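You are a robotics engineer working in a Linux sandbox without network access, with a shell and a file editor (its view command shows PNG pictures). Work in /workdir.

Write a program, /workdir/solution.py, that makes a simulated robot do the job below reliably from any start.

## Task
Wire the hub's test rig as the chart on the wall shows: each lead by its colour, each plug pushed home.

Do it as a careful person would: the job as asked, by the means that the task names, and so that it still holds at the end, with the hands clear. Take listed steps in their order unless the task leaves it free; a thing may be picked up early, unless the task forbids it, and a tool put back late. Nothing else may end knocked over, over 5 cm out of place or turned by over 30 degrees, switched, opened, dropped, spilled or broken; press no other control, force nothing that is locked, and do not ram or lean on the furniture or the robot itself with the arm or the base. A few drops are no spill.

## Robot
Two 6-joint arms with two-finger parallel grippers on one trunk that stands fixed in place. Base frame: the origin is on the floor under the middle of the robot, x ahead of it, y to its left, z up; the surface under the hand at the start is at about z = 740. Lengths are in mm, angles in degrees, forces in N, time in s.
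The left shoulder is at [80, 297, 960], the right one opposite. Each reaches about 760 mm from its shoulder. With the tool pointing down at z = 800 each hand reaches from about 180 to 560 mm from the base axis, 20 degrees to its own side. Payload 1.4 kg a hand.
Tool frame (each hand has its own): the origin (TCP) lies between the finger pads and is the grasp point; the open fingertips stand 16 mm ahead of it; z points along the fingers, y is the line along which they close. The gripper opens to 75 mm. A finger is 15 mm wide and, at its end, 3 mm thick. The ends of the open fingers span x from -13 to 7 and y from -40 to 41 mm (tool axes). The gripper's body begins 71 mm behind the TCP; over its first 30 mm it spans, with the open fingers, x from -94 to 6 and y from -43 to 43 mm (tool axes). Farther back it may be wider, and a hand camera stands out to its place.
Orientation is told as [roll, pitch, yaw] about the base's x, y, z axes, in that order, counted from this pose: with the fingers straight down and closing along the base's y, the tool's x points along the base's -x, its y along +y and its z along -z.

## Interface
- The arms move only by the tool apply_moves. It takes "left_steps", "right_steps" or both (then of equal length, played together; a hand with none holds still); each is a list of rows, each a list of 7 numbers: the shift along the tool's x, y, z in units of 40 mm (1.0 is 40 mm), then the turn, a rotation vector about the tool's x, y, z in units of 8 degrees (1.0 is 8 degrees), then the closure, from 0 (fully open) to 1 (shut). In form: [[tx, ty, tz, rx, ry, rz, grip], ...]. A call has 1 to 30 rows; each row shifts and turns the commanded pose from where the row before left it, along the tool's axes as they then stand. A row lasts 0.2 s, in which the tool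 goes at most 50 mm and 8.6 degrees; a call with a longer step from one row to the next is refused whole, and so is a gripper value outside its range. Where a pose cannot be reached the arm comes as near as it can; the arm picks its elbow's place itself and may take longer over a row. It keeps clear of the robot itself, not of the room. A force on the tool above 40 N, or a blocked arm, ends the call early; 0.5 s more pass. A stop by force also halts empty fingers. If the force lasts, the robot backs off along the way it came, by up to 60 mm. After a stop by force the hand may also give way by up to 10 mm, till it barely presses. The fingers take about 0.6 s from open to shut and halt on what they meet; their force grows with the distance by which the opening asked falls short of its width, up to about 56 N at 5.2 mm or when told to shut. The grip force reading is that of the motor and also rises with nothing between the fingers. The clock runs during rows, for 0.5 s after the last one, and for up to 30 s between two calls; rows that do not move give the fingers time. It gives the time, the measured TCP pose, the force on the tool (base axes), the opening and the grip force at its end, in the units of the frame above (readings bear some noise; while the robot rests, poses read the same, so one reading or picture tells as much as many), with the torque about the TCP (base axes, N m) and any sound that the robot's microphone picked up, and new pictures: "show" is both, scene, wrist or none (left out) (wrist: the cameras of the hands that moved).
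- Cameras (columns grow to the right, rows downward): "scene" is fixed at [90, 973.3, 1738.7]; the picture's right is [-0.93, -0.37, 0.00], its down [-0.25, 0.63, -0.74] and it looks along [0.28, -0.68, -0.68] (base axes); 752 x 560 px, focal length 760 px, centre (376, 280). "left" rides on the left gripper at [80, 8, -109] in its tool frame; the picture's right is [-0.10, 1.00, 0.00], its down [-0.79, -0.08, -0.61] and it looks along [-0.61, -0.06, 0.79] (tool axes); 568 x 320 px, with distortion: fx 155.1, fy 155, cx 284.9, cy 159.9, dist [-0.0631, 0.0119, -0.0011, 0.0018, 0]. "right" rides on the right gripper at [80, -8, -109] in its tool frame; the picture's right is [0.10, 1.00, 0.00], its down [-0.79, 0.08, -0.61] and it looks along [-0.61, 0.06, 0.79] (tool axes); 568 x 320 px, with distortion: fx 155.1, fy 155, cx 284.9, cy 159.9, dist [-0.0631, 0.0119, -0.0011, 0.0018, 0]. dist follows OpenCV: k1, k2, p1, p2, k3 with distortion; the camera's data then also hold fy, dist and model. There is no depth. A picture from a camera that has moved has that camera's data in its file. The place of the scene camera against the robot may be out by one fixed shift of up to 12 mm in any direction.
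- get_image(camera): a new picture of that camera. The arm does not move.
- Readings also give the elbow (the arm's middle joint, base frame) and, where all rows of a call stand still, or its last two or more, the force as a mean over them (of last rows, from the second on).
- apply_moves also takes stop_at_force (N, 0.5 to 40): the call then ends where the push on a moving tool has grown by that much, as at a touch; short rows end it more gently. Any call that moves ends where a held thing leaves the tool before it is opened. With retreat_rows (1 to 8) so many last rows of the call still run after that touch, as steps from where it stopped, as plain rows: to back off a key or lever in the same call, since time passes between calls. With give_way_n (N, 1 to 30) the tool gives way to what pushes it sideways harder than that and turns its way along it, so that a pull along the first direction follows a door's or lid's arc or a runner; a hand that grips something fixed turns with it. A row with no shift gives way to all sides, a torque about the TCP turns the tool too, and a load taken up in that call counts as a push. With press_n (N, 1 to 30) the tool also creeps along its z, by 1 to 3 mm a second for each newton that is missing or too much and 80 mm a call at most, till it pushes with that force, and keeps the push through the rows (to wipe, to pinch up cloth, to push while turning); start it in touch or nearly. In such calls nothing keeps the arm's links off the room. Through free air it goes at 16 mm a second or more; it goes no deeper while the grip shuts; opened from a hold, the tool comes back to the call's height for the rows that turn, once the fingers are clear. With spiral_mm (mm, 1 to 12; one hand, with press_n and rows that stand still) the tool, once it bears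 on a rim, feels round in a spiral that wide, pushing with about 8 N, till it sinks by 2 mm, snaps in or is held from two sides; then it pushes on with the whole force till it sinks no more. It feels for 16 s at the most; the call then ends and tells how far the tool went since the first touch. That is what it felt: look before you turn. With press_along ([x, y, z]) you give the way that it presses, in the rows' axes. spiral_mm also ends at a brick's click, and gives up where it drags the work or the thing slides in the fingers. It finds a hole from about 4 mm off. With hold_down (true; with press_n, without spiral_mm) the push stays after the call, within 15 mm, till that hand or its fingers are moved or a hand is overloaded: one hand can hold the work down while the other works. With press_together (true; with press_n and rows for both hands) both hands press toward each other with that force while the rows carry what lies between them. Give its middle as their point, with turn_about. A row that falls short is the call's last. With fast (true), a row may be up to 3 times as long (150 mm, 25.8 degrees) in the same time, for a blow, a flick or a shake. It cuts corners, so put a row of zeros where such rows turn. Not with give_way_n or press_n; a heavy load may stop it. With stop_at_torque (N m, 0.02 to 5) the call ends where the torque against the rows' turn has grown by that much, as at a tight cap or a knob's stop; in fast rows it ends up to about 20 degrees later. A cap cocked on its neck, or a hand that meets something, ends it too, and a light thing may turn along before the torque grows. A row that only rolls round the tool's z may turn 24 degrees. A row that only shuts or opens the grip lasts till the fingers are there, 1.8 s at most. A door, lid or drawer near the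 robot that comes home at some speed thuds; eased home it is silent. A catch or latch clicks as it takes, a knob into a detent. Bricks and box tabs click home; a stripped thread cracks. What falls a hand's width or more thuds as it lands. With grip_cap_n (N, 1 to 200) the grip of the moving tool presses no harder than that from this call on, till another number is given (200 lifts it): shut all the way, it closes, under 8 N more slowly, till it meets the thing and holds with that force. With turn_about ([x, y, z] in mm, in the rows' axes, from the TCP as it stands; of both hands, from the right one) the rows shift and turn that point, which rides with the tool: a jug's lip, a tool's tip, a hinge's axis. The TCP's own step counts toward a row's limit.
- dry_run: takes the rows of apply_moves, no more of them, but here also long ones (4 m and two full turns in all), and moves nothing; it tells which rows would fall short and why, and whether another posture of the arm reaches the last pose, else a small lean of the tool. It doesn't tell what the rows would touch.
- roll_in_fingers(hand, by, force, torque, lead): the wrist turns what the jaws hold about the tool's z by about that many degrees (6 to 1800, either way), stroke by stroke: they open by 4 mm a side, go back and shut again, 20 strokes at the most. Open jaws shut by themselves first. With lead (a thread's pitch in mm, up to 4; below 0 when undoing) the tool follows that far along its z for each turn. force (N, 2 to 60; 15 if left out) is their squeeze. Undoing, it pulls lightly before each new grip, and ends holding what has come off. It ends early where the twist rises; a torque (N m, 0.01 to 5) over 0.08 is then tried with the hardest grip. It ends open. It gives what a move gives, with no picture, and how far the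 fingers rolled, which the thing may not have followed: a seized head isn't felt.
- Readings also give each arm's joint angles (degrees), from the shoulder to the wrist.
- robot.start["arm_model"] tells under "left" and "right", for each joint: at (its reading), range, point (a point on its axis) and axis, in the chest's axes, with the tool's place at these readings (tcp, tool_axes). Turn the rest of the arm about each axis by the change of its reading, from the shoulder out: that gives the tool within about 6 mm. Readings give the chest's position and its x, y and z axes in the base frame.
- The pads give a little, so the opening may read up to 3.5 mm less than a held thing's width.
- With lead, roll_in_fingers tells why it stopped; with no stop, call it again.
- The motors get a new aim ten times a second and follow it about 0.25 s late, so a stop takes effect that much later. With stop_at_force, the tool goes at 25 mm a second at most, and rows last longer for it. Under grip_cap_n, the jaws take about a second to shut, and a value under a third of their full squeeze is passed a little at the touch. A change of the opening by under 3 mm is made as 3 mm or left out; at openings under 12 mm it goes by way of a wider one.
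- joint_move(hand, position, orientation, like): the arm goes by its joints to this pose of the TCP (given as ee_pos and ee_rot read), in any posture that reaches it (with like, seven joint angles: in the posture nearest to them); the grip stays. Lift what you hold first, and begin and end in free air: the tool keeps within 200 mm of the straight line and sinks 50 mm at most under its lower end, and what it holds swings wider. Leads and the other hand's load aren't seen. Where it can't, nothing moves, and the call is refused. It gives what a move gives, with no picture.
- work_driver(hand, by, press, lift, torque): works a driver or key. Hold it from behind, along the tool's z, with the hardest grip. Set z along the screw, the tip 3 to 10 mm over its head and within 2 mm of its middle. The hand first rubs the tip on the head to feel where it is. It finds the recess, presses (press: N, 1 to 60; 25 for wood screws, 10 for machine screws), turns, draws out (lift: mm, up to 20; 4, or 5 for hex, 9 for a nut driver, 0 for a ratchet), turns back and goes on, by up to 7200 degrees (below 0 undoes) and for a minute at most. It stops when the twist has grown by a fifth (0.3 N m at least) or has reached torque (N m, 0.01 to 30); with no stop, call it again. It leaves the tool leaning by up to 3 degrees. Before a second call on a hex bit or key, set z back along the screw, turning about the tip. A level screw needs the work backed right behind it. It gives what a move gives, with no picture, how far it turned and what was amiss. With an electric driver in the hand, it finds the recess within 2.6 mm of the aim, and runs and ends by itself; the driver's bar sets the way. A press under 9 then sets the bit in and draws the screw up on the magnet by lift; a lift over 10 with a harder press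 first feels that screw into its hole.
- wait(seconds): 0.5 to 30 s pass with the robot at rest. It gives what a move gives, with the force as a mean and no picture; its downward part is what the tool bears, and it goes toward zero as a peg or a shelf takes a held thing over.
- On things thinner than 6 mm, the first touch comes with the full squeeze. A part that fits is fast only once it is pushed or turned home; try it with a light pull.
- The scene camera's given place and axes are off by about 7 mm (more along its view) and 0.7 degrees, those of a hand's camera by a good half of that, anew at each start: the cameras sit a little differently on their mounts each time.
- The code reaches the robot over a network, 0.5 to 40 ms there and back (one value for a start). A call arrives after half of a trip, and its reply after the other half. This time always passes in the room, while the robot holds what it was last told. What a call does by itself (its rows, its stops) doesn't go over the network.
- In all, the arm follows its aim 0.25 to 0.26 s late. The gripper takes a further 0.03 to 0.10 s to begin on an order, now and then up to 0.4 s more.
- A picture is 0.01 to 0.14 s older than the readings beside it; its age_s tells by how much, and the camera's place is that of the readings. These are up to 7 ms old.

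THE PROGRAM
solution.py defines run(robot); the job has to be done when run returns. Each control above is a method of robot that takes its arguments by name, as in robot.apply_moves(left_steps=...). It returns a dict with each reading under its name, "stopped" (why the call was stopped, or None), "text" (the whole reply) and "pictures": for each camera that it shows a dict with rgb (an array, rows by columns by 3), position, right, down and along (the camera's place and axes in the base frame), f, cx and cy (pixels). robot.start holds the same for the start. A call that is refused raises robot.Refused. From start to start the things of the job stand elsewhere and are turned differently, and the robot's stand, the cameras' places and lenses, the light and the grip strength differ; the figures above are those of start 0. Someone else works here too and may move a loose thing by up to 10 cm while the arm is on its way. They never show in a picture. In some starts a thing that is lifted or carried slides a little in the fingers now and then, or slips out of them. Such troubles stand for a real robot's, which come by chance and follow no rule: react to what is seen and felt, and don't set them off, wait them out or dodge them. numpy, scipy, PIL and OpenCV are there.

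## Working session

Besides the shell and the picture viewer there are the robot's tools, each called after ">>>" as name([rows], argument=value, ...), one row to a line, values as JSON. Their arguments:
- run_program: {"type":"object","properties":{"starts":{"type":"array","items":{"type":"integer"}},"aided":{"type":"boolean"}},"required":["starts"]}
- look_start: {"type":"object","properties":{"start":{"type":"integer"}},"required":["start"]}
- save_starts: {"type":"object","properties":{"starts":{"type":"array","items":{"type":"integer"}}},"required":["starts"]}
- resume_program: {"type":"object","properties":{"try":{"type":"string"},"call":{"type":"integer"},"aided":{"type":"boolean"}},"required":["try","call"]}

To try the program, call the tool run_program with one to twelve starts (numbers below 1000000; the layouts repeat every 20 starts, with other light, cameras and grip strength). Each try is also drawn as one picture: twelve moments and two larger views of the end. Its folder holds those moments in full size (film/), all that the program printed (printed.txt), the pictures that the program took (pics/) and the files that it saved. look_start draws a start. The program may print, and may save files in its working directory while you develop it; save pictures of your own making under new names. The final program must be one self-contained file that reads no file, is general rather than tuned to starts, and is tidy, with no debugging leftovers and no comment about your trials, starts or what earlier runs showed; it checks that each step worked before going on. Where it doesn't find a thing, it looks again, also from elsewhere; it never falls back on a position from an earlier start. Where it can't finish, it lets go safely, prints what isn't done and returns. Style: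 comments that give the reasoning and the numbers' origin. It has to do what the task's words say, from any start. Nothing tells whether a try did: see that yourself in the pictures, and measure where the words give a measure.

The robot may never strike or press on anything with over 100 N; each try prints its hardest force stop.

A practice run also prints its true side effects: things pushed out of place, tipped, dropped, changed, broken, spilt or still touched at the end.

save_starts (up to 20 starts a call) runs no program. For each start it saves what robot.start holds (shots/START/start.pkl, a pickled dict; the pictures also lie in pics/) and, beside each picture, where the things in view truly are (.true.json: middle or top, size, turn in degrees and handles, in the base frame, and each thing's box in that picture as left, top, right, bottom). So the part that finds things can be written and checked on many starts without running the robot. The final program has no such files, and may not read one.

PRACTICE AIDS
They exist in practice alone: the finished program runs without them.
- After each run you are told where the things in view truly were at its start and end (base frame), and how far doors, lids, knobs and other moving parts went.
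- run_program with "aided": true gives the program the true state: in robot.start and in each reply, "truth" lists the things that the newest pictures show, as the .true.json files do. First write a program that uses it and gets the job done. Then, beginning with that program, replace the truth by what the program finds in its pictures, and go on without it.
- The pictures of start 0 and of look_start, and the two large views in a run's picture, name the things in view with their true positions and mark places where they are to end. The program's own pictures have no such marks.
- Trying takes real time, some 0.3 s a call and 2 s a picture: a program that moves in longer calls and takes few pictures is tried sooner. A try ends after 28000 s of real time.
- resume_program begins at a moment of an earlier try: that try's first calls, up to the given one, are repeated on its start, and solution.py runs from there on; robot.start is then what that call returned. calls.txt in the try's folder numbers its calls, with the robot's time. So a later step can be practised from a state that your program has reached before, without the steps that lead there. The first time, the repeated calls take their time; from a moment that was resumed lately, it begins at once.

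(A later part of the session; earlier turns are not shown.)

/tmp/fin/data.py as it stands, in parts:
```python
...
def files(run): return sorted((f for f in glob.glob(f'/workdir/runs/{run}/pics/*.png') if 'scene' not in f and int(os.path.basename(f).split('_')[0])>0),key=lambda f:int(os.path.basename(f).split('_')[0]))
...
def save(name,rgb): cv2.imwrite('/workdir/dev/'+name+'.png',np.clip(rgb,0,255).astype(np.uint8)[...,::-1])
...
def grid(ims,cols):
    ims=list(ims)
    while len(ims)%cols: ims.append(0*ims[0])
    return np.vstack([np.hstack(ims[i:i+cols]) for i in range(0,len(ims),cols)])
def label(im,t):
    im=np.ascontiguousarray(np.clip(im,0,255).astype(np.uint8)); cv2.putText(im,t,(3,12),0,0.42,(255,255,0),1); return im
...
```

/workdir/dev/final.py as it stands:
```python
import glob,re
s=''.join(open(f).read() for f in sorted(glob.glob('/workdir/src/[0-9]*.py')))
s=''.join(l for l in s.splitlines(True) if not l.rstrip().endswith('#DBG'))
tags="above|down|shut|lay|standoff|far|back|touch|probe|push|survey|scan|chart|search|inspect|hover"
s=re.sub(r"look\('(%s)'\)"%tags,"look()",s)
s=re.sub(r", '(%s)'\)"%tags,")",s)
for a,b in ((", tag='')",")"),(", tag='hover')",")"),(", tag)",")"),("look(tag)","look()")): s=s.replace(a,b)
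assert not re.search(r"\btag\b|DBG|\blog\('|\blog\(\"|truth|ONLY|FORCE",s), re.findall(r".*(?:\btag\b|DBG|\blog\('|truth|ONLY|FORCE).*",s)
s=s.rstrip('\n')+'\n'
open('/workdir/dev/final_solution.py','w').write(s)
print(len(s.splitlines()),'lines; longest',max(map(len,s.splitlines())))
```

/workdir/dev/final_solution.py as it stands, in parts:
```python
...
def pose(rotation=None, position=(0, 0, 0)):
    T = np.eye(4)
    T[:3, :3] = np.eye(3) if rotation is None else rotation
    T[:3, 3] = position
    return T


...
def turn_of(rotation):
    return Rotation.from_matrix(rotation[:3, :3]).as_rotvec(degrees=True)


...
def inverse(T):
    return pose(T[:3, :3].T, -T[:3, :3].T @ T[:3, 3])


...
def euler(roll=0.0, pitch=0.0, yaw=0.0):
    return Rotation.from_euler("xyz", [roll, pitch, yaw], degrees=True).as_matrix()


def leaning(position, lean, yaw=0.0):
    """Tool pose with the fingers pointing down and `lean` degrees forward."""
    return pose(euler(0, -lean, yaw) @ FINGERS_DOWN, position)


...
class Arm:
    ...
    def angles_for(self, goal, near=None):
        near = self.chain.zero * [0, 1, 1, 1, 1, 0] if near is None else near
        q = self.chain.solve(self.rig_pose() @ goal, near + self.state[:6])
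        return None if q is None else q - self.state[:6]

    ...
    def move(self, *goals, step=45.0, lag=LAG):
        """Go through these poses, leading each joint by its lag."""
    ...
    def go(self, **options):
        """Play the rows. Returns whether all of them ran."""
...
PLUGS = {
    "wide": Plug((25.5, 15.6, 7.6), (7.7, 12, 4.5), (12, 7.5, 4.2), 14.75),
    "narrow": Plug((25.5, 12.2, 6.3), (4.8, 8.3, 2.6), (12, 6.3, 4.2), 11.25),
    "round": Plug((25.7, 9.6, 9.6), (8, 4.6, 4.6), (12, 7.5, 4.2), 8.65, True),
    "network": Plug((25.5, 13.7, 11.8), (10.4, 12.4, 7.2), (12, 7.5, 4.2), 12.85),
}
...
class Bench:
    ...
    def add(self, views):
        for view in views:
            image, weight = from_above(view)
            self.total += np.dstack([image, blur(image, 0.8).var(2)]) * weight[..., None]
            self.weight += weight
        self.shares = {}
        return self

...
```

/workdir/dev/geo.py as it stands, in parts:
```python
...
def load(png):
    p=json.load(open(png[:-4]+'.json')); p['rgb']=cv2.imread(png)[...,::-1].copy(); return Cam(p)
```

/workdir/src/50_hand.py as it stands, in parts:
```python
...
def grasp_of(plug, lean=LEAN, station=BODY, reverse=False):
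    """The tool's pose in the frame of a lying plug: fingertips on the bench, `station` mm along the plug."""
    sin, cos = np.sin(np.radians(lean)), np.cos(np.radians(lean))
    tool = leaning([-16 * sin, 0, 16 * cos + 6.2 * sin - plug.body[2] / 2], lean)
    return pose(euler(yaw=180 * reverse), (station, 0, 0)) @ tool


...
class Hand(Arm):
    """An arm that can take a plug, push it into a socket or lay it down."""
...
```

>>> run_program(starts=[140,141,142,143,144,145,146,147,148,149,150,151])

```text
start 140: the program ran to its end; ended at 893 s after 790 calls; force stops 1, the hardest at 40 N; side effects: none; picture: runs/038_start140/film.png
truly, at the start (base frame, mm): black test lead middle [289.0, 411.0, 743.0]; black round plug middle [388.0, 429.0, 745.0], turned -90.0 degrees; black round plug middle [377.0, 388.0, 745.0], turned -89.0 degrees; orange test lead middle [282.0, 359.0, 744.0]; orange network plug middle [377.0, 343.0, 746.0], turned -110.0 degrees; orange network plug middle [363.0, 305.0, 746.0], turned -113.0 degrees; grey test lead middle [278.0, 231.0, 742.0]; grey wide plug middle [388.0, 227.0, 744.0], turned -103.0 degrees; grey narrow plug middle [378.0, 188.0, 743.0], turned -103.0 degrees; white test lead middle [353.0, 138.0, 742.0]; white round plug middle [448.0, 129.0, 745.0], turned -107.0 degrees; white round plug middle [437.0, 91.0, 745.0], turned -107.0 degrees; green test lead middle [252.0, 79.0, 742.0]; green wide plug middle [362.0, 73.0, 744.0], turned -103.0 degrees; green narrow plug middle [352.0, 35.0, 743.0], turned -103.0 degrees; red test lead middle [314.0, -99.0, 743.0]
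truly, at the end (base frame, mm): black test lead middle [387.0, 289.0, 774.0]; black round plug middle [478.0, 341.0, 788.0], turned -90.0 degrees; black round plug middle [478.0, 241.0, 788.0], turned -90.0 degrees; orange network plug middle [480.0, 377.0, 788.0], turned -90.0 degrees; grey test lead middle [385.0, 205.0, 766.0]; grey wide plug middle [478.0, 305.0, 788.0], turned -90.0 degrees; grey narrow plug middle [476.0, 105.0, 788.0], turned -90.0 degrees; white test lead middle [387.0, 168.0, 770.0]; white round plug middle [478.0, 201.0, 788.0], turned -90.0 degrees; white round plug middle [478.0, 135.0, 788.0], turned -90.0 degrees; green test lead middle [381.0, -11.0, 767.0]; green wide plug middle [478.0, 45.0, 788.0], turned -90.0 degrees; green narrow plug middle [476.0, -96.0, 788.0], turned -90.0 degrees; red test lead middle [393.0, -46.0, 768.0]; red wide plug middle [478.0, 75.0, 788.0], turned -90.0 degrees; red narrow plug middle [476.0, -168.0, 788.0], turned -90.0 degrees

start 141: the program ran to its end; ended at 1123 s after 1025 calls; force stops 0; side effects: none; picture: runs/038_start141/film.png
truly, at the start (base frame, mm): black test lead middle [274.0, 283.0, 742.0]; black round plug middle [370.0, 273.0, 745.0], turned -108.0 degrees; black round plug middle [358.0, 235.0, 745.0], turned -108.0 degrees; orange test lead middle [297.0, 204.0, 742.0]; orange network plug middle [384.0, 162.0, 746.0], turned -128.0 degrees; orange network plug middle [360.0, 130.0, 746.0], turned -128.0 degrees; grey test lead middle [384.0, 30.0, 742.0]; grey wide plug middle [473.0, 94.0, 744.0], turned -65.0 degrees; grey narrow plug middle [491.0, 58.0, 743.0], turned -66.0 degrees; white test lead middle [360.0, -29.0, 744.0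]; white round plug middle [455.0, -26.0, 745.0], turned -97.0 degrees; white round plug middle [451.0, -61.0, 745.0], turned -103.0 degrees; green test lead middle [318.0, -121.0, 742.0]; green wide plug middle [427.0, -100.0, 744.0], turned -84.0 degrees; green narrow plug middle [425.0, -139.0, 743.0], turned -89.0 degrees; red test lead middle [334.0, -180.0, 742.0]
truly, at the end (base frame, mm): black test lead middle [449.0, 136.0, 775.0]; black round plug middle [528.0, 91.0, 788.0], turned -90.0 degrees; black round plug middle [528.0, 191.0, 788.0], turned -90.0 degrees; orange test lead middle [437.0, 256.0, 769.0]; orange network plug middle [529.0, 287.0, 788.0], turned -90.0 degrees; orange network plug middle [530.0, 227.0, 788.0], turned -90.0 degrees; grey test lead middle [435.0, 55.0, 765.0]; grey wide plug middle [528.0, 155.0, 788.0], turned -90.0 degrees; grey narrow plug middle [526.0, -45.0, 788.0], turned -90.0 degrees; white test lead middle [437.0, 19.0, 769.0]; white round plug middle [528.0, 51.0, 788.0], turned -90.0 degrees; white round plug middle [528.0, -15.0, 788.0], turned -90.0 degrees; green test lead middle [426.0, -176.0, 766.0]; green wide plug middle [528.0, -105.0, 788.0], turned -90.0 degrees; green narrow plug middle [526.0, -246.0, 788.0], turned -90.0 degrees; red test lead middle [443.0, -196.0, 766.0]

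start 142: the program ran to its end; ended at 947 s after 840 calls; force stops 0; side effects: none; picture: runs/038_start142/film.png
truly, at the start (base frame, mm): black test lead middle [264.0, 165.0, 742.0]; black round plug middle [342.0, 222.0, 745.0], turned -66.0 degrees; black round plug middle [358.0, 185.0, 745.0], turned -66.0 degrees; orange test lead middle [363.0, 92.0, 742.0]; orange network plug middle [446.0, 144.0, 746.0], turned -70.0 degrees; orange network plug middle [459.0, 107.0, 746.0], turned -70.0 degrees; grey test lead middle [306.0, 20.0, 743.0]; grey wide plug middle [414.0, 41.0, 744.0], turned -89.0 degrees; grey narrow plug middle [413.0, 1.0, 744.0], turned -90.0 degrees; white test lead middle [384.0, 5.0, 742.0]; white round plug middle [480.0, 8.0, 745.0], turned -101.0 degrees; white round plug middle [473.0, -32.0, 745.0], turned -101.0 degrees; green test lead middle [359.0, -171.0, 742.0]; green wide plug middle [462.0, -125.0, 744.0], turned -75.0 degrees; green narrow plug middle [466.0, -166.0, 743.0], turned -74.0 degrees; red test lead middle [306.0, -232.0, 742.0]
truly, at the end (base frame, mm): black test lead middle [438.0, 91.0, 769.0]; black round plug middle [528.0, 141.0, 788.0], turned -90.0 degrees; black round plug middle [528.0, 42.0, 788.0], turned -91.0 degrees; orange test lead middle [437.0, 207.0, 770.0]; orange network plug middle [529.0, 237.0, 788.0], turned -90.0 degrees; orange network plug middle [529.0, 177.0, 788.0], turned -90.0 degrees; grey test lead middle [436.0, 11.0, 765.0]; grey wide plug middle [527.0, 105.0, 788.0], turned -90.0 degrees; grey narrow plug middle [526.0, -95.0, 788.0], turned -90.0 degrees; white test lead middle [442.0, -29.0, 771.0]; white round plug middle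 [528.0, 1.0, 788.0], turned 91.0 degrees; white round plug middle [528.0, -65.0, 788.0], turned 91.0 degrees; green test lead middle [426.0, -226.0, 766.0]; green wide plug middle [528.0, -155.0, 788.0], turned -90.0 degrees; green narrow plug middle [526.0, -296.0, 788.0], turned -90.0 degrees; red test lead middle [444.0, -247.0, 765.0]

start 143: the program ran to its end; ended at 1016 s after 940 calls; force stops 0; side effects: none; picture: runs/038_start143/film.png
truly, at the start (base frame, mm): black test lead middle [372.0, 305.0, 742.0]; black round plug middle [464.0, 335.0, 745.0], turned -84.0 degrees; black round plug middle [468.0, 295.0, 745.0], turned -84.0 degrees; orange test lead middle [331.0, 177.0, 743.0]; orange network plug middle [423.0, 209.0, 746.0], turned -83.0 degrees; orange network plug middle [429.0, 170.0, 746.0], turned -83.0 degrees; grey test lead middle [303.0, 139.0, 743.0]; grey wide plug middle [405.0, 117.0, 744.0], turned -118.0 degrees; grey narrow plug middle [402.0, 85.0, 743.0], turned -108.0 degrees; white test lead middle [354.0, 6.0, 742.0]; white round plug middle [445.0, 36.0, 745.0], turned -84.0 degrees; white round plug middle [449.0, -4.0, 745.0], turned -84.0 degrees; green test lead middle [319.0, -51.0, 742.0]; green wide plug middle [427.0, -38.0, 744.0], turned -94.0 degrees; green narrow plug middle [427.0, -79.0, 743.0], turned -97.0 degrees; red test lead middle [314.0, -107.0, 742.0]
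truly, at the end (base frame, mm): black test lead middle [446.0, 189.0, 779.0]; black round plug middle [528.0, 241.0, 788.0], turned 90.0 degrees; black round plug middle [528.0, 141.0, 788.0], turned 90.0 degrees; orange test lead middle [448.0, 277.0, 767.0]; orange network plug middle [529.0, 337.0, 788.0], turned -90.0 degrees; orange network plug middle [529.0, 277.0, 788.0], turned -91.0 degrees; grey test lead middle [458.0, 137.0, 765.0]; grey wide plug middle [527.0, 205.0, 788.0], turned 90.0 degrees; grey narrow plug middle [526.0, 5.0, 788.0], turned -90.0 degrees; white test lead middle [437.0, 70.0, 769.0]; white round plug middle [528.0, 102.0, 788.0], turned -91.0 degrees; white round plug middle [528.0, 35.0, 788.0], turned -90.0 degrees; green test lead middle [426.0, -126.0, 766.0]; green wide plug middle [528.0, -55.0, 788.0], turned -90.0 degrees; green narrow plug middle [526.0, -196.0, 788.0], turned -90.0 degrees; red test lead middle [443.0, -147.0, 766.0]

start 144: the program ran to its end; ended at 1446 s after 1242 calls; force stops 0; side effects: none; picture: runs/038_start144/film.png
truly, at the start (base frame, mm): black test lead middle [325.0, 337.0, 742.0]; black round plug middle [418.0, 360.0, 745.0], turned -88.0 degrees; black round plug middle [419.0, 320.0, 745.0], turned -88.0 degrees; orange test lead middle [273.0, 168.0, 744.0]; orange network plug middle [354.0, 223.0, 746.0], turned -65.0 degrees; orange network plug middle [369.0, 186.0, 746.0], turned -68.0 degrees; grey test lead middle [318.0, 139.0, 742.0]; grey wide plug middle [428.0, 136.0, 744.0], turned -102.0 degrees; grey narrow plug middle [418.0, 97.0, 743.0], turned -101.0 degrees; white test lead middle [336.0, 40.0, 742.0]; white round plug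 middle [432.0, 50.0, 745.0], turned -96.0 degrees; white round plug middle [427.0, 11.0, 745.0], turned -96.0 degrees; green test lead middle [332.0, -56.0, 742.0]; green wide plug middle [440.0, -31.0, 744.0], turned -88.0 degrees; green narrow plug middle [440.0, -71.0, 743.0], turned -88.0 degrees; red test lead middle [386.0, -162.0, 742.0]
truly, at the end (base frame, mm): black test lead middle [444.0, 186.0, 774.0]; black round plug middle [528.0, 241.0, 788.0], turned -99.0 degrees; black round plug middle [528.0, 141.0, 788.0], turned 89.0 degrees; orange test lead middle [437.0, 307.0, 770.0]; orange network plug middle [529.0, 337.0, 788.0], turned -90.0 degrees; orange network plug middle [529.0, 277.0, 788.0], turned -90.0 degrees; grey test lead middle [435.0, 107.0, 763.0]; grey wide plug middle [528.0, 205.0, 788.0], turned -90.0 degrees; grey narrow plug middle [526.0, 5.0, 788.0], turned -90.0 degrees; white test lead middle [442.0, 70.0, 770.0]; white round plug middle [528.0, 35.0, 788.0], turned -90.0 degrees; white round plug middle [528.0, 101.0, 788.0], turned -91.0 degrees; green test lead middle [434.0, -138.0, 764.0]; green wide plug middle [528.0, -55.0, 788.0], turned -90.0 degrees; green narrow plug middle [526.0, -196.0, 788.0], turned -90.0 degrees; red test lead middle [479.0, -143.0, 772.0]

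start 145: the program ran to its end; ended at 902 s after 846 calls; force stops 0; side effects: none; picture: runs/038_start145/film.png
truly, at the start (base frame, mm): black test lead middle [258.0, 302.0, 742.0]; black round plug middle [341.0, 351.0, 745.0], turned -72.0 degrees; black round plug middle [353.0, 313.0, 745.0], turned -72.0 degrees; orange test lead middle [388.0, 300.0, 754.0]; orange network plug middle [474.0, 270.0, 746.0], turned -125.0 degrees; orange network plug middle [451.0, 237.0, 746.0], turned -125.0 degrees; grey test lead middle [372.0, 209.0, 742.0]; grey wide plug middle [480.0, 186.0, 744.0], turned -113.0 degrees; grey narrow plug middle [463.0, 150.0, 743.0], turned -113.0 degrees; white test lead middle [335.0, 80.0, 742.0]; white round plug middle [430.0, 99.0, 745.0], turned -91.0 degrees; white round plug middle [429.0, 59.0, 745.0], turned -91.0 degrees; green test lead middle [342.0, -60.0, 743.0]; green wide plug middle [439.0, -3.0, 744.0], turned -68.0 degrees; green narrow plug middle [449.0, -44.0, 744.0], turned -68.0 degrees; red test lead middle [386.0, -98.0, 742.0]
truly, at the end (base frame, mm): black test lead middle [438.0, 241.0, 769.0]; black round plug middle [528.0, 291.0, 788.0], turned -90.0 degrees; black round plug middle [528.0, 191.0, 788.0], turned -90.0 degrees; orange test lead middle [442.0, 353.0, 784.0]; orange network plug middle [530.0, 387.0, 788.0], turned -90.0 degrees; orange network plug middle [529.0, 327.0, 788.0], turned -90.0 degrees; grey test lead middle [435.0, 155.0, 766.0]; grey wide plug middle [528.0, 255.0, 788.0], turned -90.0 degrees; grey narrow plug middle [526.0, 55.0, 788.0], turned -90.0 degrees; white test lead middle [437.0, 119.0, 770.0]; white round plug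 middle [528.0, 151.0, 788.0], turned -90.0 degrees; white round plug middle [528.0, 85.0, 788.0], turned -90.0 degrees; green test lead middle [427.0, -77.0, 765.0]; green wide plug middle [528.0, -5.0, 788.0], turned -90.0 degrees; green narrow plug middle [526.0, -146.0, 788.0], turned -90.0 degrees; red test lead middle [446.0, -97.0, 768.0]

start 146: the program ran to its end; ended at 871 s after 797 calls; force stops 0; side effects: none; picture: runs/038_start146/film.png
truly, at the start (base frame, mm): black test lead middle [354.0, 292.0, 742.0]; black round plug middle [449.0, 305.0, 745.0], turned -95.0 degrees; black round plug middle [446.0, 265.0, 745.0], turned -95.0 degrees; orange test lead middle [329.0, 177.0, 742.0]; orange network plug middle [427.0, 183.0, 746.0], turned -99.0 degrees; orange network plug middle [421.0, 143.0, 746.0], turned -99.0 degrees; grey test lead middle [308.0, 78.0, 743.0]; grey wide plug middle [419.0, 97.0, 744.0], turned -93.0 degrees; grey narrow plug middle [412.0, 66.0, 744.0], turned -83.0 degrees; white test lead middle [390.0, 62.0, 742.0]; white round plug middle [488.0, 69.0, 745.0], turned -100.0 degrees; white round plug middle [479.0, 30.0, 745.0], turned -96.0 degrees; green test lead middle [327.0, -155.0, 742.0]; green wide plug middle [415.0, -87.0, 744.0], turned -62.0 degrees; green narrow plug middle [431.0, -123.0, 743.0], turned -66.0 degrees; red test lead middle [386.0, -206.0, 742.0]
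truly, at the end (base frame, mm): black test lead middle [438.0, 134.0, 771.0]; black round plug middle [528.0, 191.0, 788.0], turned -90.0 degrees; black round plug middle [528.0, 91.0, 788.0], turned -90.0 degrees; orange test lead middle [437.0, 257.0, 769.0]; orange network plug middle [529.0, 287.0, 788.0], turned -90.0 degrees; orange network plug middle [530.0, 227.0, 788.0], turned -90.0 degrees; grey test lead middle [435.0, 60.0, 770.0]; grey wide plug middle [528.0, 155.0, 788.0], turned -90.0 degrees; grey narrow plug middle [526.0, -45.0, 788.0], turned -90.0 degrees; white test lead middle [443.0, 18.0, 770.0]; white round plug middle [528.0, 51.0, 788.0], turned 90.0 degrees; white round plug middle [528.0, -16.0, 788.0], turned 92.0 degrees; green test lead middle [426.0, -177.0, 766.0]; green wide plug middle [527.0, -105.0, 788.0], turned -89.0 degrees; green narrow plug middle [526.0, -246.0, 788.0], turned -90.0 degrees; red test lead middle [443.0, -198.0, 766.0]

start 147: the program ran to its end; ended at 871 s after 783 calls; force stops 0; side effects: none; picture: runs/038_start147/film.png
truly, at the start (base frame, mm): black test lead middle [291.0, 172.0, 743.0]; black round plug middle [364.0, 233.0, 745.0], turned -62.0 degrees; black round plug middle [384.0, 199.0, 745.0], turned -62.0 degrees; orange test lead middle [287.0, 135.0, 743.0]; orange network plug middle [389.0, 132.0, 746.0], turned -98.0 degrees; orange network plug middle [370.0, 95.0, 746.0], turned -101.0 degrees; grey test lead middle [318.0, 0.0, 745.0]; grey wide plug middle [417.0, 43.0, 744.0], turned -81.0 degrees; grey narrow plug middle [429.0, 5.0, 744.0], turned -80.0 degrees; white test lead middle [327.0, -19.0, 743.0]; white round plug middle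 [417.0, -46.0, 745.0], turned -119.0 degrees; white round plug middle [403.0, -79.0, 745.0], turned -116.0 degrees; green test lead middle [315.0, -133.0, 742.0]; green wide plug middle [425.0, -126.0, 744.0], turned -97.0 degrees; green narrow plug middle [419.0, -165.0, 743.0], turned -97.0 degrees; red test lead middle [390.0, -210.0, 742.0]
truly, at the end (base frame, mm): black test lead middle [436.0, 92.0, 781.0]; black round plug middle [528.0, 141.0, 788.0], turned -90.0 degrees; black round plug middle [528.0, 41.0, 788.0], turned -90.0 degrees; orange test lead middle [437.0, 206.0, 769.0]; orange network plug middle [529.0, 237.0, 788.0], turned -90.0 degrees; orange network plug middle [529.0, 177.0, 788.0], turned -90.0 degrees; grey test lead middle [445.0, 13.0, 765.0]; grey wide plug middle [528.0, 105.0, 788.0], turned -90.0 degrees; grey narrow plug middle [526.0, -95.0, 788.0], turned -90.0 degrees; white test lead middle [439.0, -30.0, 768.0]; white round plug middle [528.0, 1.0, 788.0], turned -90.0 degrees; white round plug middle [528.0, -65.0, 788.0], turned -90.0 degrees; green test lead middle [426.0, -226.0, 766.0]; green wide plug middle [528.0, -155.0, 788.0], turned -90.0 degrees; green narrow plug middle [526.0, -296.0, 788.0], turned -90.0 degrees; red test lead middle [443.0, -247.0, 765.0]

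start 148: the program ran to its end; ended at 1161 s after 1055 calls; force stops 2, the hardest at 40 N; side effects: none; picture: runs/038_start148/film.png
truly, at the start (base frame, mm): black test lead middle [357.0, 243.0, 742.0]; black round plug middle [452.0, 262.0, 745.0], turned -90.0 degrees; black round plug middle [449.0, 222.0, 745.0], turned -90.0 degrees; orange test lead middle [258.0, 224.0, 744.0]; orange network plug middle [354.0, 212.0, 748.0], turned -110.0 degrees; orange network plug middle [345.0, 184.0, 746.0], turned -101.0 degrees; grey test lead middle [337.0, 134.0, 742.0]; grey wide plug middle [447.0, 144.0, 744.0], turned -96.0 degrees; grey narrow plug middle [441.0, 104.0, 743.0], turned -96.0 degrees; white test lead middle [347.0, 21.0, 742.0]; white round plug middle [443.0, 28.0, 745.0], turned -98.0 degrees; white round plug middle [438.0, -11.0, 745.0], turned -98.0 degrees; green test lead middle [290.0, -67.0, 742.0]; green wide plug middle [400.0, -57.0, 744.0], turned -95.0 degrees; green narrow plug middle [395.0, -97.0, 743.0], turned -95.0 degrees; red test lead middle [252.0, -211.0, 745.0]
truly, at the end (base frame, mm): black test lead middle [394.0, 186.0, 781.0]; black round plug middle [478.0, 141.0, 788.0], turned -91.0 degrees; black round plug middle [478.0, 241.0, 788.0], turned -90.0 degrees; orange test lead middle [387.0, 307.0, 768.0]; orange network plug middle [479.0, 337.0, 788.0], turned -90.0 degrees; orange network plug middle [479.0, 277.0, 788.0], turned -90.0 degrees; grey test lead middle [385.0, 105.0, 764.0]; grey wide plug middle [477.0, 205.0, 787.0], turned -90.0 degrees; grey narrow plug middle [476.0, 5.0, 788.0], turned -90.0 degrees; white test lead middle [386.0, 70.0, 771.0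]; white round plug middle [478.0, 102.0, 788.0], turned -91.0 degrees; white round plug middle [478.0, 35.0, 788.0], turned -91.0 degrees; green test lead middle [376.0, -126.0, 767.0]; green wide plug middle [477.0, -55.0, 789.0], turned -89.0 degrees; green narrow plug middle [476.0, -196.0, 788.0], turned -90.0 degrees; red test lead middle [395.0, -148.0, 763.0]

start 149: the program ran to its end; ended at 1275 s after 1105 calls; force stops 1, the hardest at 56 N; side effects: none; picture: runs/038_start149/film.png
truly, at the start (base frame, mm): black test lead middle [360.0, 204.0, 742.0]; black round plug middle [423.0, 276.0, 745.0], turned -54.0 degrees; black round plug middle [447.0, 243.0, 745.0], turned -54.0 degrees; orange test lead middle [318.0, 98.0, 743.0]; orange network plug middle [399.0, 153.0, 746.0], turned -69.0 degrees; orange network plug middle [414.0, 117.0, 746.0], turned -67.0 degrees; grey test lead middle [344.0, 70.0, 743.0]; grey wide plug middle [455.0, 79.0, 744.0], turned -91.0 degrees; grey narrow plug middle [447.0, 40.0, 743.0], turned -94.0 degrees; white test lead middle [330.0, -46.0, 744.0]; white round plug middle [419.0, -8.0, 745.0], turned -75.0 degrees; white round plug middle [425.0, -50.0, 746.0], turned -87.0 degrees; green test lead middle [381.0, -77.0, 742.0]; green wide plug middle [491.0, -95.0, 744.0], turned -110.0 degrees; green narrow plug middle [475.0, -132.0, 743.0], turned -110.0 degrees; red test lead middle [347.0, -205.0, 742.0]
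truly, at the end (base frame, mm): black test lead middle [439.0, 135.0, 770.0]; black round plug middle [528.0, 191.0, 788.0], turned -91.0 degrees; black round plug middle [528.0, 91.0, 788.0], turned -90.0 degrees; orange test lead middle [438.0, 258.0, 766.0]; orange network plug middle [529.0, 287.0, 788.0], turned -90.0 degrees; orange network plug middle [530.0, 227.0, 788.0], turned -90.0 degrees; grey test lead middle [437.0, 58.0, 766.0]; grey wide plug middle [528.0, 155.0, 788.0], turned -90.0 degrees; grey narrow plug middle [526.0, -45.0, 788.0], turned -90.0 degrees; white test lead middle [445.0, 17.0, 770.0]; white round plug middle [528.0, 51.0, 788.0], turned -90.0 degrees; white round plug middle [528.0, -15.0, 788.0], turned -89.0 degrees; green test lead middle [427.0, -176.0, 764.0]; green wide plug middle [528.0, -105.0, 788.0], turned -90.0 degrees; green narrow plug middle [526.0, -246.0, 788.0], turned -90.0 degrees; red test lead middle [443.0, -196.0, 766.0]

start 150: the program ran to its end; ended at 914 s after 832 calls; force stops 0; side effects: none; picture: runs/038_start150/film.png
truly, at the start (base frame, mm): black test lead middle [228.0, 408.0, 742.0]; black round plug middle [316.0, 368.0, 745.0], turned -127.0 degrees; black round plug middle [292.0, 336.0, 745.0], turned -127.0 degrees; orange test lead middle [233.0, 243.0, 742.0]; orange network plug middle [324.0, 277.0, 746.0], turned -81.0 degrees; orange network plug middle [330.0, 238.0, 746.0], turned -81.0 degrees; grey test lead middle [266.0, 177.0, 742.0]; grey wide plug middle [375.0, 195.0, 744.0], turned -91.0 degrees; grey narrow plug middle [373.0, 155.0, 743.0], turned -91.0 degrees; white test lead middle [258.0, 85.0, 742.0]; white round plug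 middle [354.0, 91.0, 745.0], turned -99.0 degrees; white round plug middle [348.0, 51.0, 745.0], turned -99.0 degrees; green test lead middle [249.0, -18.0, 743.0]; green wide plug middle [358.0, -1.0, 744.0], turned -83.0 degrees; green narrow plug middle [356.0, -33.0, 743.0], turned -91.0 degrees; red test lead middle [272.0, -73.0, 742.0]
truly, at the end (base frame, mm): black test lead middle [403.0, 269.0, 781.0]; black round plug middle [478.0, 291.0, 788.0], turned 90.0 degrees; black round plug middle [478.0, 191.0, 788.0], turned 90.0 degrees; orange test lead middle [387.0, 357.0, 769.0]; orange network plug middle [480.0, 387.0, 788.0], turned -90.0 degrees; orange network plug middle [480.0, 327.0, 788.0], turned -90.0 degrees; grey test lead middle [385.0, 155.0, 765.0]; grey wide plug middle [478.0, 255.0, 788.0], turned -90.0 degrees; grey narrow plug middle [476.0, 55.0, 788.0], turned -90.0 degrees; white test lead middle [387.0, 119.0, 770.0]; white round plug middle [478.0, 151.0, 788.0], turned -90.0 degrees; white round plug middle [478.0, 85.0, 788.0], turned -90.0 degrees; green test lead middle [376.0, -76.0, 766.0]; green wide plug middle [478.0, -5.0, 788.0], turned -90.0 degrees; green narrow plug middle [476.0, -146.0, 788.0], turned -90.0 degrees; red test lead middle [395.0, -93.0, 763.0]

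start 151: the program ran to its end; ended at 1330 s after 1143 calls; force stops 0; side effects: none; picture: runs/038_start151/film.png
truly, at the start (base frame, mm): black test lead middle [293.0, 185.0, 744.0]; black round plug middle [360.0, 253.0, 745.0], turned 141.0 degrees; black round plug middle [367.0, 235.0, 746.0], turned 117.0 degrees; orange test lead middle [271.0, 156.0, 743.0]; orange network plug middle [357.0, 184.0, 746.0], turned -89.0 degrees; orange network plug middle [373.0, 156.0, 746.0], turned -84.0 degrees; grey test lead middle [297.0, 80.0, 742.0]; grey wide plug middle [404.0, 106.0, 744.0], turned -87.0 degrees; grey narrow plug middle [405.0, 66.0, 743.0], turned -87.0 degrees; white test lead middle [322.0, 9.0, 742.0]; white round plug middle [418.0, 9.0, 745.0], turned -102.0 degrees; white round plug middle [409.0, -30.0, 745.0], turned -102.0 degrees; green test lead middle [250.0, -135.0, 743.0]; green wide plug middle [344.0, -77.0, 744.0], turned -69.0 degrees; green narrow plug middle [357.0, -114.0, 743.0], turned -69.0 degrees; red test lead middle [261.0, -150.0, 744.0]
truly, at the end (base frame, mm): black test lead middle [388.0, 143.0, 776.0]; black round plug middle [478.0, 91.0, 788.0], turned 90.0 degrees; black round plug middle [478.0, 191.0, 788.0], turned 90.0 degrees; orange test lead middle [387.0, 257.0, 768.0]; orange network plug middle [479.0, 287.0, 788.0], turned -90.0 degrees; orange network plug middle [480.0, 227.0, 788.0], turned -90.0 degrees; grey test lead middle [385.0, 56.0, 765.0]; grey wide plug middle [477.0, 155.0, 788.0], turned -90.0 degrees; grey narrow plug middle [476.0, -45.0, 788.0], turned -90.0 degrees; white test lead middle [387.0, 18.0, 767.0]; white round plug middle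 [478.0, 51.0, 788.0], turned -90.0 degrees; white round plug middle [478.0, -15.0, 788.0], turned -90.0 degrees; green test lead middle [196.0, -236.0, 783.0]; green wide plug middle [266.0, -207.0, 744.0], turned -77.0 degrees; green narrow plug middle [272.0, -254.0, 743.0], turned -108.0 degrees; red test lead middle [390.0, -192.0, 765.0]
The right arm goes on from its measured pose: it found no way there; nothing moved
Not checked: the red lead is in hub 1, but may not be right home.
Not checked: the red lead is in tester C, but may not be right home.
Not done: the green lead is not in hub 2.
Not done: the green lead is not in tester A.
Not checked: the purple lead is in hub 4, but may not be right home.
Not checked: the purple lead is in tester B, but may not be right home.
Not checked: the blue lead is in hub 3, but may not be right home.
Not checked: the blue lead is in tester D, but may not be right home.
Not checked: the orange lead is in network LAN, but may not be right home.
Not checked: the orange lead is in computer LAN, but may not be right home.
Not checked: the grey lead is in computer USB, but may not be right home.
Not checked: the grey lead is in hub HOST, but may not be right home.
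Not checked: the white lead is in supply 5 V, but may not be right home.
Not checked: the white lead is in hub 5 V, but may not be right home.
Not checked: the black lead is in computer 12 V, but may not be right home.
Not checked: the black lead is in supply 12 V, but may not be right home.
```

View /workdir/runs/038_start151/film.png

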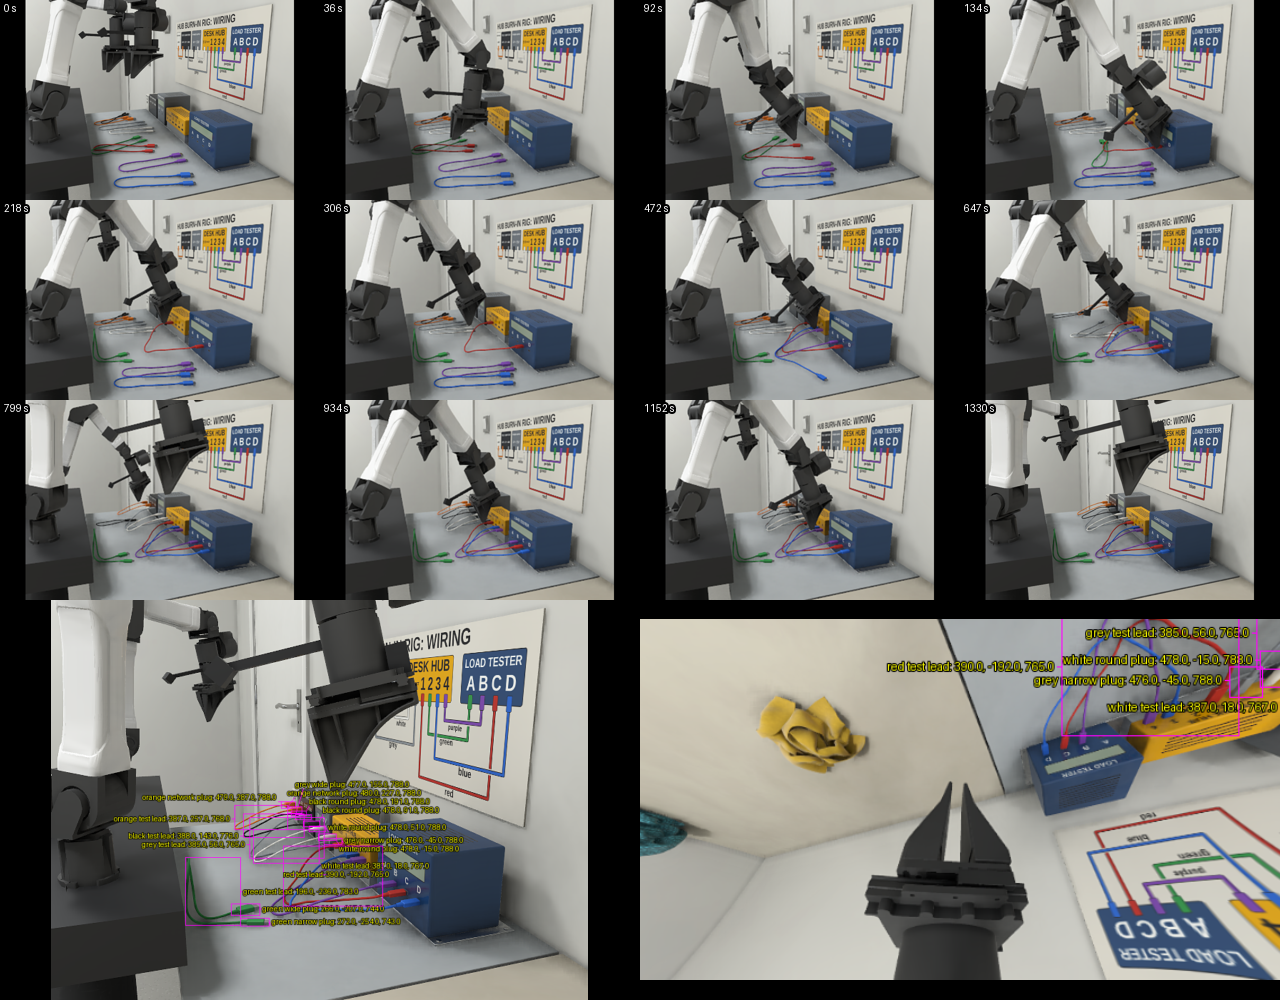

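```bash
cd /workdir/dev; cat > picl.py <<'EOF'
# picl.py run from to : list of the pictures of an unlogged run, with call number and camera place
from data import *
run=sys.argv[1]
calls=[l.split() for l in open(f'/workdir/runs/{run}/calls.txt')]
ns=[(int(c[0]),float(c[1])) for c in calls if c[3]=='get_image']
out=[]
for k,((n,t),f) in enumerate(zip(ns,files(run))):
    if int(sys.argv[2])<=n<=int(sys.argv[3]):
        p=json.load(open(f[:-3]+'json')); out.append('%d%s(%d,%d,%d)'%(n,'L' if 'left' in f else 'R',*p['position']))
print(' '.join(out))
EOF
cat > picv.py <<'EOF'
# picv.py run scale cols n... : pictures of an unlogged run by call number
from data import *
run=sys.argv[1]; sc=float(sys.argv[2])
calls=[l.split() for l in open(f'/workdir/runs/{run}/calls.txt')]
ns=[int(c[0]) for c in calls if c[3]=='get_image']; F=files(run); ims=[]
for n in map(int,sys.argv[4:]):
    k=int(np.searchsorted(ns,n)); rgb=cv2.imread(F[k])[...,::-1].astype(np.float32)
    ims.append(label(cv2.resize(np.clip(rgb*150/np.percentile(rgb.mean(2),80),0,255)[::-1,::-1][50:,50:-50],None,fx=sc,fy=sc,interpolation=cv2.INTER_CUBIC),f'{ns[k]}'))
save('a',grid(ims,int(sys.argv[3])))
EOF
python3 picl.py 038_start151 100 420; grep -n -v -E "apply_moves$|get_image$" ../runs/038_start151/calls.txt
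```

```text
101R(321,-70,838) 103R(327,-70,839) 105R(310,-230,885) 107R(311,-315,886) 109R(301,-156,813) 111R(300,-159,813) 113R(300,-158,812) 115R(300,-158,792) 117R(300,-158,792) 119R(303,-326,860) 121R(320,-327,838) 126R(326,-326,840) 128R(327,-327,839) 130R(331,-327,837) 132R(271,-134,889) 134R(268,-50,888) 136R(264,-151,885) 138R(265,-236,886) 140R(191,-202,886) 142R(279,-176,879) 144R(279,-176,854) 146R(279,-175,853) 148R(279,-175,853) 156R(247,-146,869) 159R(237,-180,886) 161R(236,-99,888) 163R(165,-138,890) 165R(184,-164,886) 167R(186,-251,887) 169R(157,-227,890) 171R(189,-189,889) 173R(190,-276,885) 175R(160,-227,887) 177R(190,-190,889) 179R(190,-275,888) 181R(158,-224,888) 183R(190,-188,886) 185R(189,-275,888) 187R(200,-233,930) 189R(309,-118,887) 191R(310,-349,887) 193R(252,-349,886) 195R(247,-115,887) 197R(159,-237,887) 199R(193,-214,887) 201R(194,-300,888) 203R(158,-258,911) 205R(172,-300,912) 207R(170,-214,912) 209R(193,-213,888) 211R(193,-301,886) 213R(157,-235,887) 215R(195,-213,886) 217R(191,-300,884) 219R(157,-258,909) 221R(172,-224,913) 223R(170,-309,911) 225R(193,-302,887) 227R(190,-216,891) 229R(158,-235,888) 231R(193,-216,887) 233R(193,-301,887) 235R(160,-258,911) 237R(147,-264,940) 239R(137,-181,883) 241R(218,-399,883) 243R(216,-483,885) 245R(161,-235,882) 247R(192,-275,881) 249R(193,-188,883) 251R(201,-234,925) 253R(308,-124,883) 255R(311,-351,885) 257R(251,-349,883) 259R(250,-118,882) 261R(161,-236,884) 263R(192,-274,883) 265R(189,-188,883) 267R(200,-234,927) 269R(310,-120,886) 271R(312,-350,882) 273R(253,-350,882) 275R(249,-118,885) 277R(162,-218,881) 279R(161,-218,883) 281R(160,-218,883) 283R(188,-250,880) 285R(186,-165,881) 287R(198,-210,925) 289R(309,-97,886) 291R(312,-328,882) 293R(251,-326,883) 295R(249,-93,883) 297R(160,-219,881) 299R(191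,-250,882) 301R(189,-166,882) 303R(201,-209,926) 305R(309,-97,886) 307R(313,-325,883) 309R(252,-324,882) 311R(251,-94,883) 313R(310,-380,884) 315R(211,-380,883) 318L(310,42,888) 320L(213,41,888) 322L(316,183,885) 324L(213,180,886) 326L(316,318,884) 328L(216,321,883) 331R(312,-396,881) 333R(312,-311,882) 335R(285,-328,810) 337R(285,-326,811) 339R(289,-328,790) 341R(289,-327,788) 343R(289,-327,787) 345R(310,-166,852) 347R(325,-169,833) 352R(330,-167,833) 354R(332,-166,832) 356R(336,-165,831) 358R(312,-315,883) 360R(311,-399,884) 362R(324,-255,812) 364R(323,-253,789) 366R(323,-254,789) 368R(309,-289,852) 370R(325,-288,836) 372R(326,-289,838) 376R(330,-289,837) 378R(330,-290,837) 380R(335,-287,837) 382R(312,-376,884) 384R(309,-459,884) 386R(262,-363,815) 388R(259,-360,813) 390R(260,-361,788) 392R(260,-361,788) 394R(308,-136,852) 396R(324,-138,834) 398R(320,-139,833) 403R(326,-136,835) 405R(327,-136,834) 407R(332,-132,834) 409R(312,-369,883) 411R(311,-453,885) 413R(335,-262,812) 415R(333,-260,811) 417R(335,-261,790) 419R(333,-263,789)
```

```bash
cd /workdir/dev; python3 picv.py 038_start151 1.2 3 136 138 140 142 148 156 159 161 163 165 167 169; sed -n 146,160p ../runs/038_start151/calls.txt | tr '\n' ';'; for k in 152 156; do ls ../runs/038_start151/film; break; done
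```

```text
146 160.6 s get_image;147 161.8 s apply_moves;148 161.8 s get_image;149 163.6 s apply_moves;150 166.7 s apply_moves;151 168.6 s apply_moves;152 169.9 s apply_moves;153 171.4 s apply_moves;154 174.0 s apply_moves;155 175.7 s apply_moves;156 175.7 s get_image;157 176.9 s apply_moves;158 181.7 s apply_moves;159 181.7 s get_image;160 183.3 s apply_moves;00_0s.png
01_36s.png
02_92s.png
03_134s.png
04_218s.png
05_306s.png
06_472s.png
07_647s.png
08_799s.png
09_934s.png
10_1152s.png
11_1330s.png
```

View /workdir/dev/a.png

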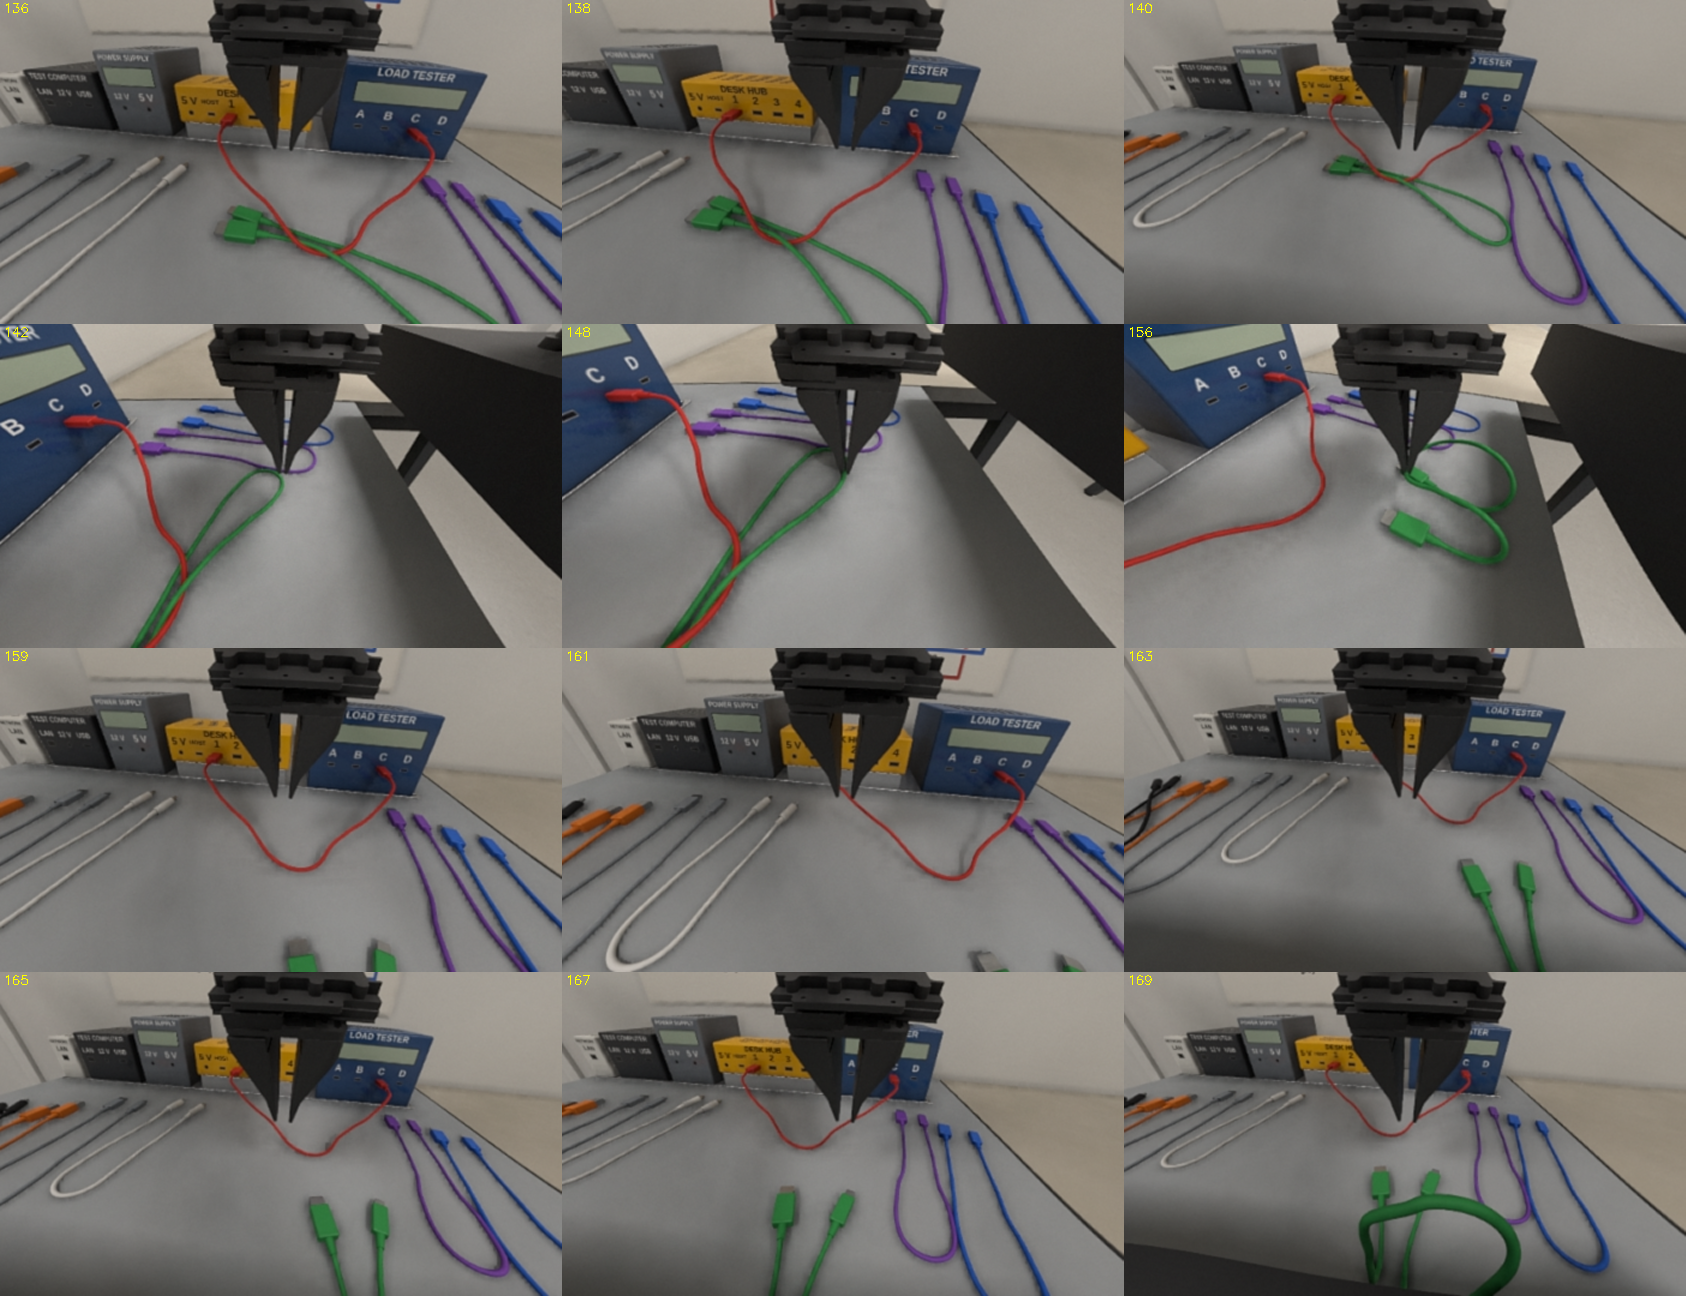

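```bash
cd /workdir/dev; cat reach3.py | head -40; python3 - <<'EOF'
import pickle,numpy as np
s=pickle.load(open('/workdir/shots/11/start.pkl','rb'))
print(s['arm_model']['right']['range'])
EOF
```

```text
import sys,pickle; sys.path.insert(0,'/workdir/dev')
from core import *
class R: pass
for st in (11,0,3,7):
    r=R(); r.start=pickle.load(open(f'shots/{st}/start.pkl','rb'))
    job=Job(r); ok=job.find_rig()
    print(st, ok, job.left.rig[:3,3].round())
    for name,hand,side,ss in (('L',job.left,1,(0,132,332,422)),('R',job.right,-1,(132,332,392,533,641))):
      for s in ss:
        out=[]
        for lean in (40,25):
          for z in (25,):
            row=''
            for roll in range(-90,91,15):
                T=pose(euler(roll,0,side*90),(-80,-s+side*368,z))@grasp_of(PLUGS['narrow'],lean)
                row+='#' if hand.reaches(T) else '.'
            out.append(row)
        print(' ',name,s,out)
[[-148.0, 173.0], [-88.0, 118.0], [0.0, 0.0], [2.0, 175.0], [-88.0, 88.0], [2.0, 178.0], [-118.0, 118.0]]
```

```bash
cd /workdir/dev; cat > probe_tail.py <<'EOF'


def run(robot):
    hand = Hand(robot, "right", None, np.eye(4))
    hand.opening = 20
    hand.move(leaning([340, -200, 900], 0)); hand.go()
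    here = hand.command
    def ok(goal):
        way = here[:3, :3].T @ (goal[:3, 3] - here[:3, 3])
        r = robot.dry_run(right_steps=[[*map(float, way / 40), *map(float, turn_of(inverse(here) @ goal) / 8), 0.7]])
        return r["text"]
    seen = set()
    for y in (-60, -200, -330, -430):
        for lean, yaw in ((-5, 0), (-20, 0), (-35, 0), (-50, 0), (10, 90), (10, -90), (-20, 45), (-20, -45)):
            row = ''
            for x in range(180, 280, 10):
                goal = pose(euler(yaw=yaw), (x, y, 744)) @ grasp_of(PLUGS["wide"], lean, 0)
                t = ok(goal)
                bad = "short" in t or "can't" in t or "out of" in t
                q = hand.angles_for(goal)
                mine = q is not None and not np.any(q < hand.chain.limits[:, 0] + [5, 5, 30, 5, 5, 5]) and not np.any(q > hand.chain.limits[:, 1] - 5)
                row += ('.' if bad else '#') if mine else (',' if bad else '+')
                if len(seen) < 3 and (bad, t[:30]) not in seen: seen.add((bad, t[:30])); print(repr(t[:300]))
            print(y, lean, yaw, row)
EOF
cd /workdir; sed -i 's/16 \* cos + 6.2 \* sin - plug.body/16 * cos + max(6.2 * sin, -7.2 * sin) - plug.body/' src/50_hand.py; python3 dev/final.py; cat dev/final_solution.py dev/probe_tail.py > solution.py; grep -n "7.2 \* sin" solution.py
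```

```text
2235 lines; longest 120
1130:    tool = leaning([-16 * sin, 0, 16 * cos + max(6.2 * sin, -7.2 * sin) - plug.body[2] / 2], lean)
```

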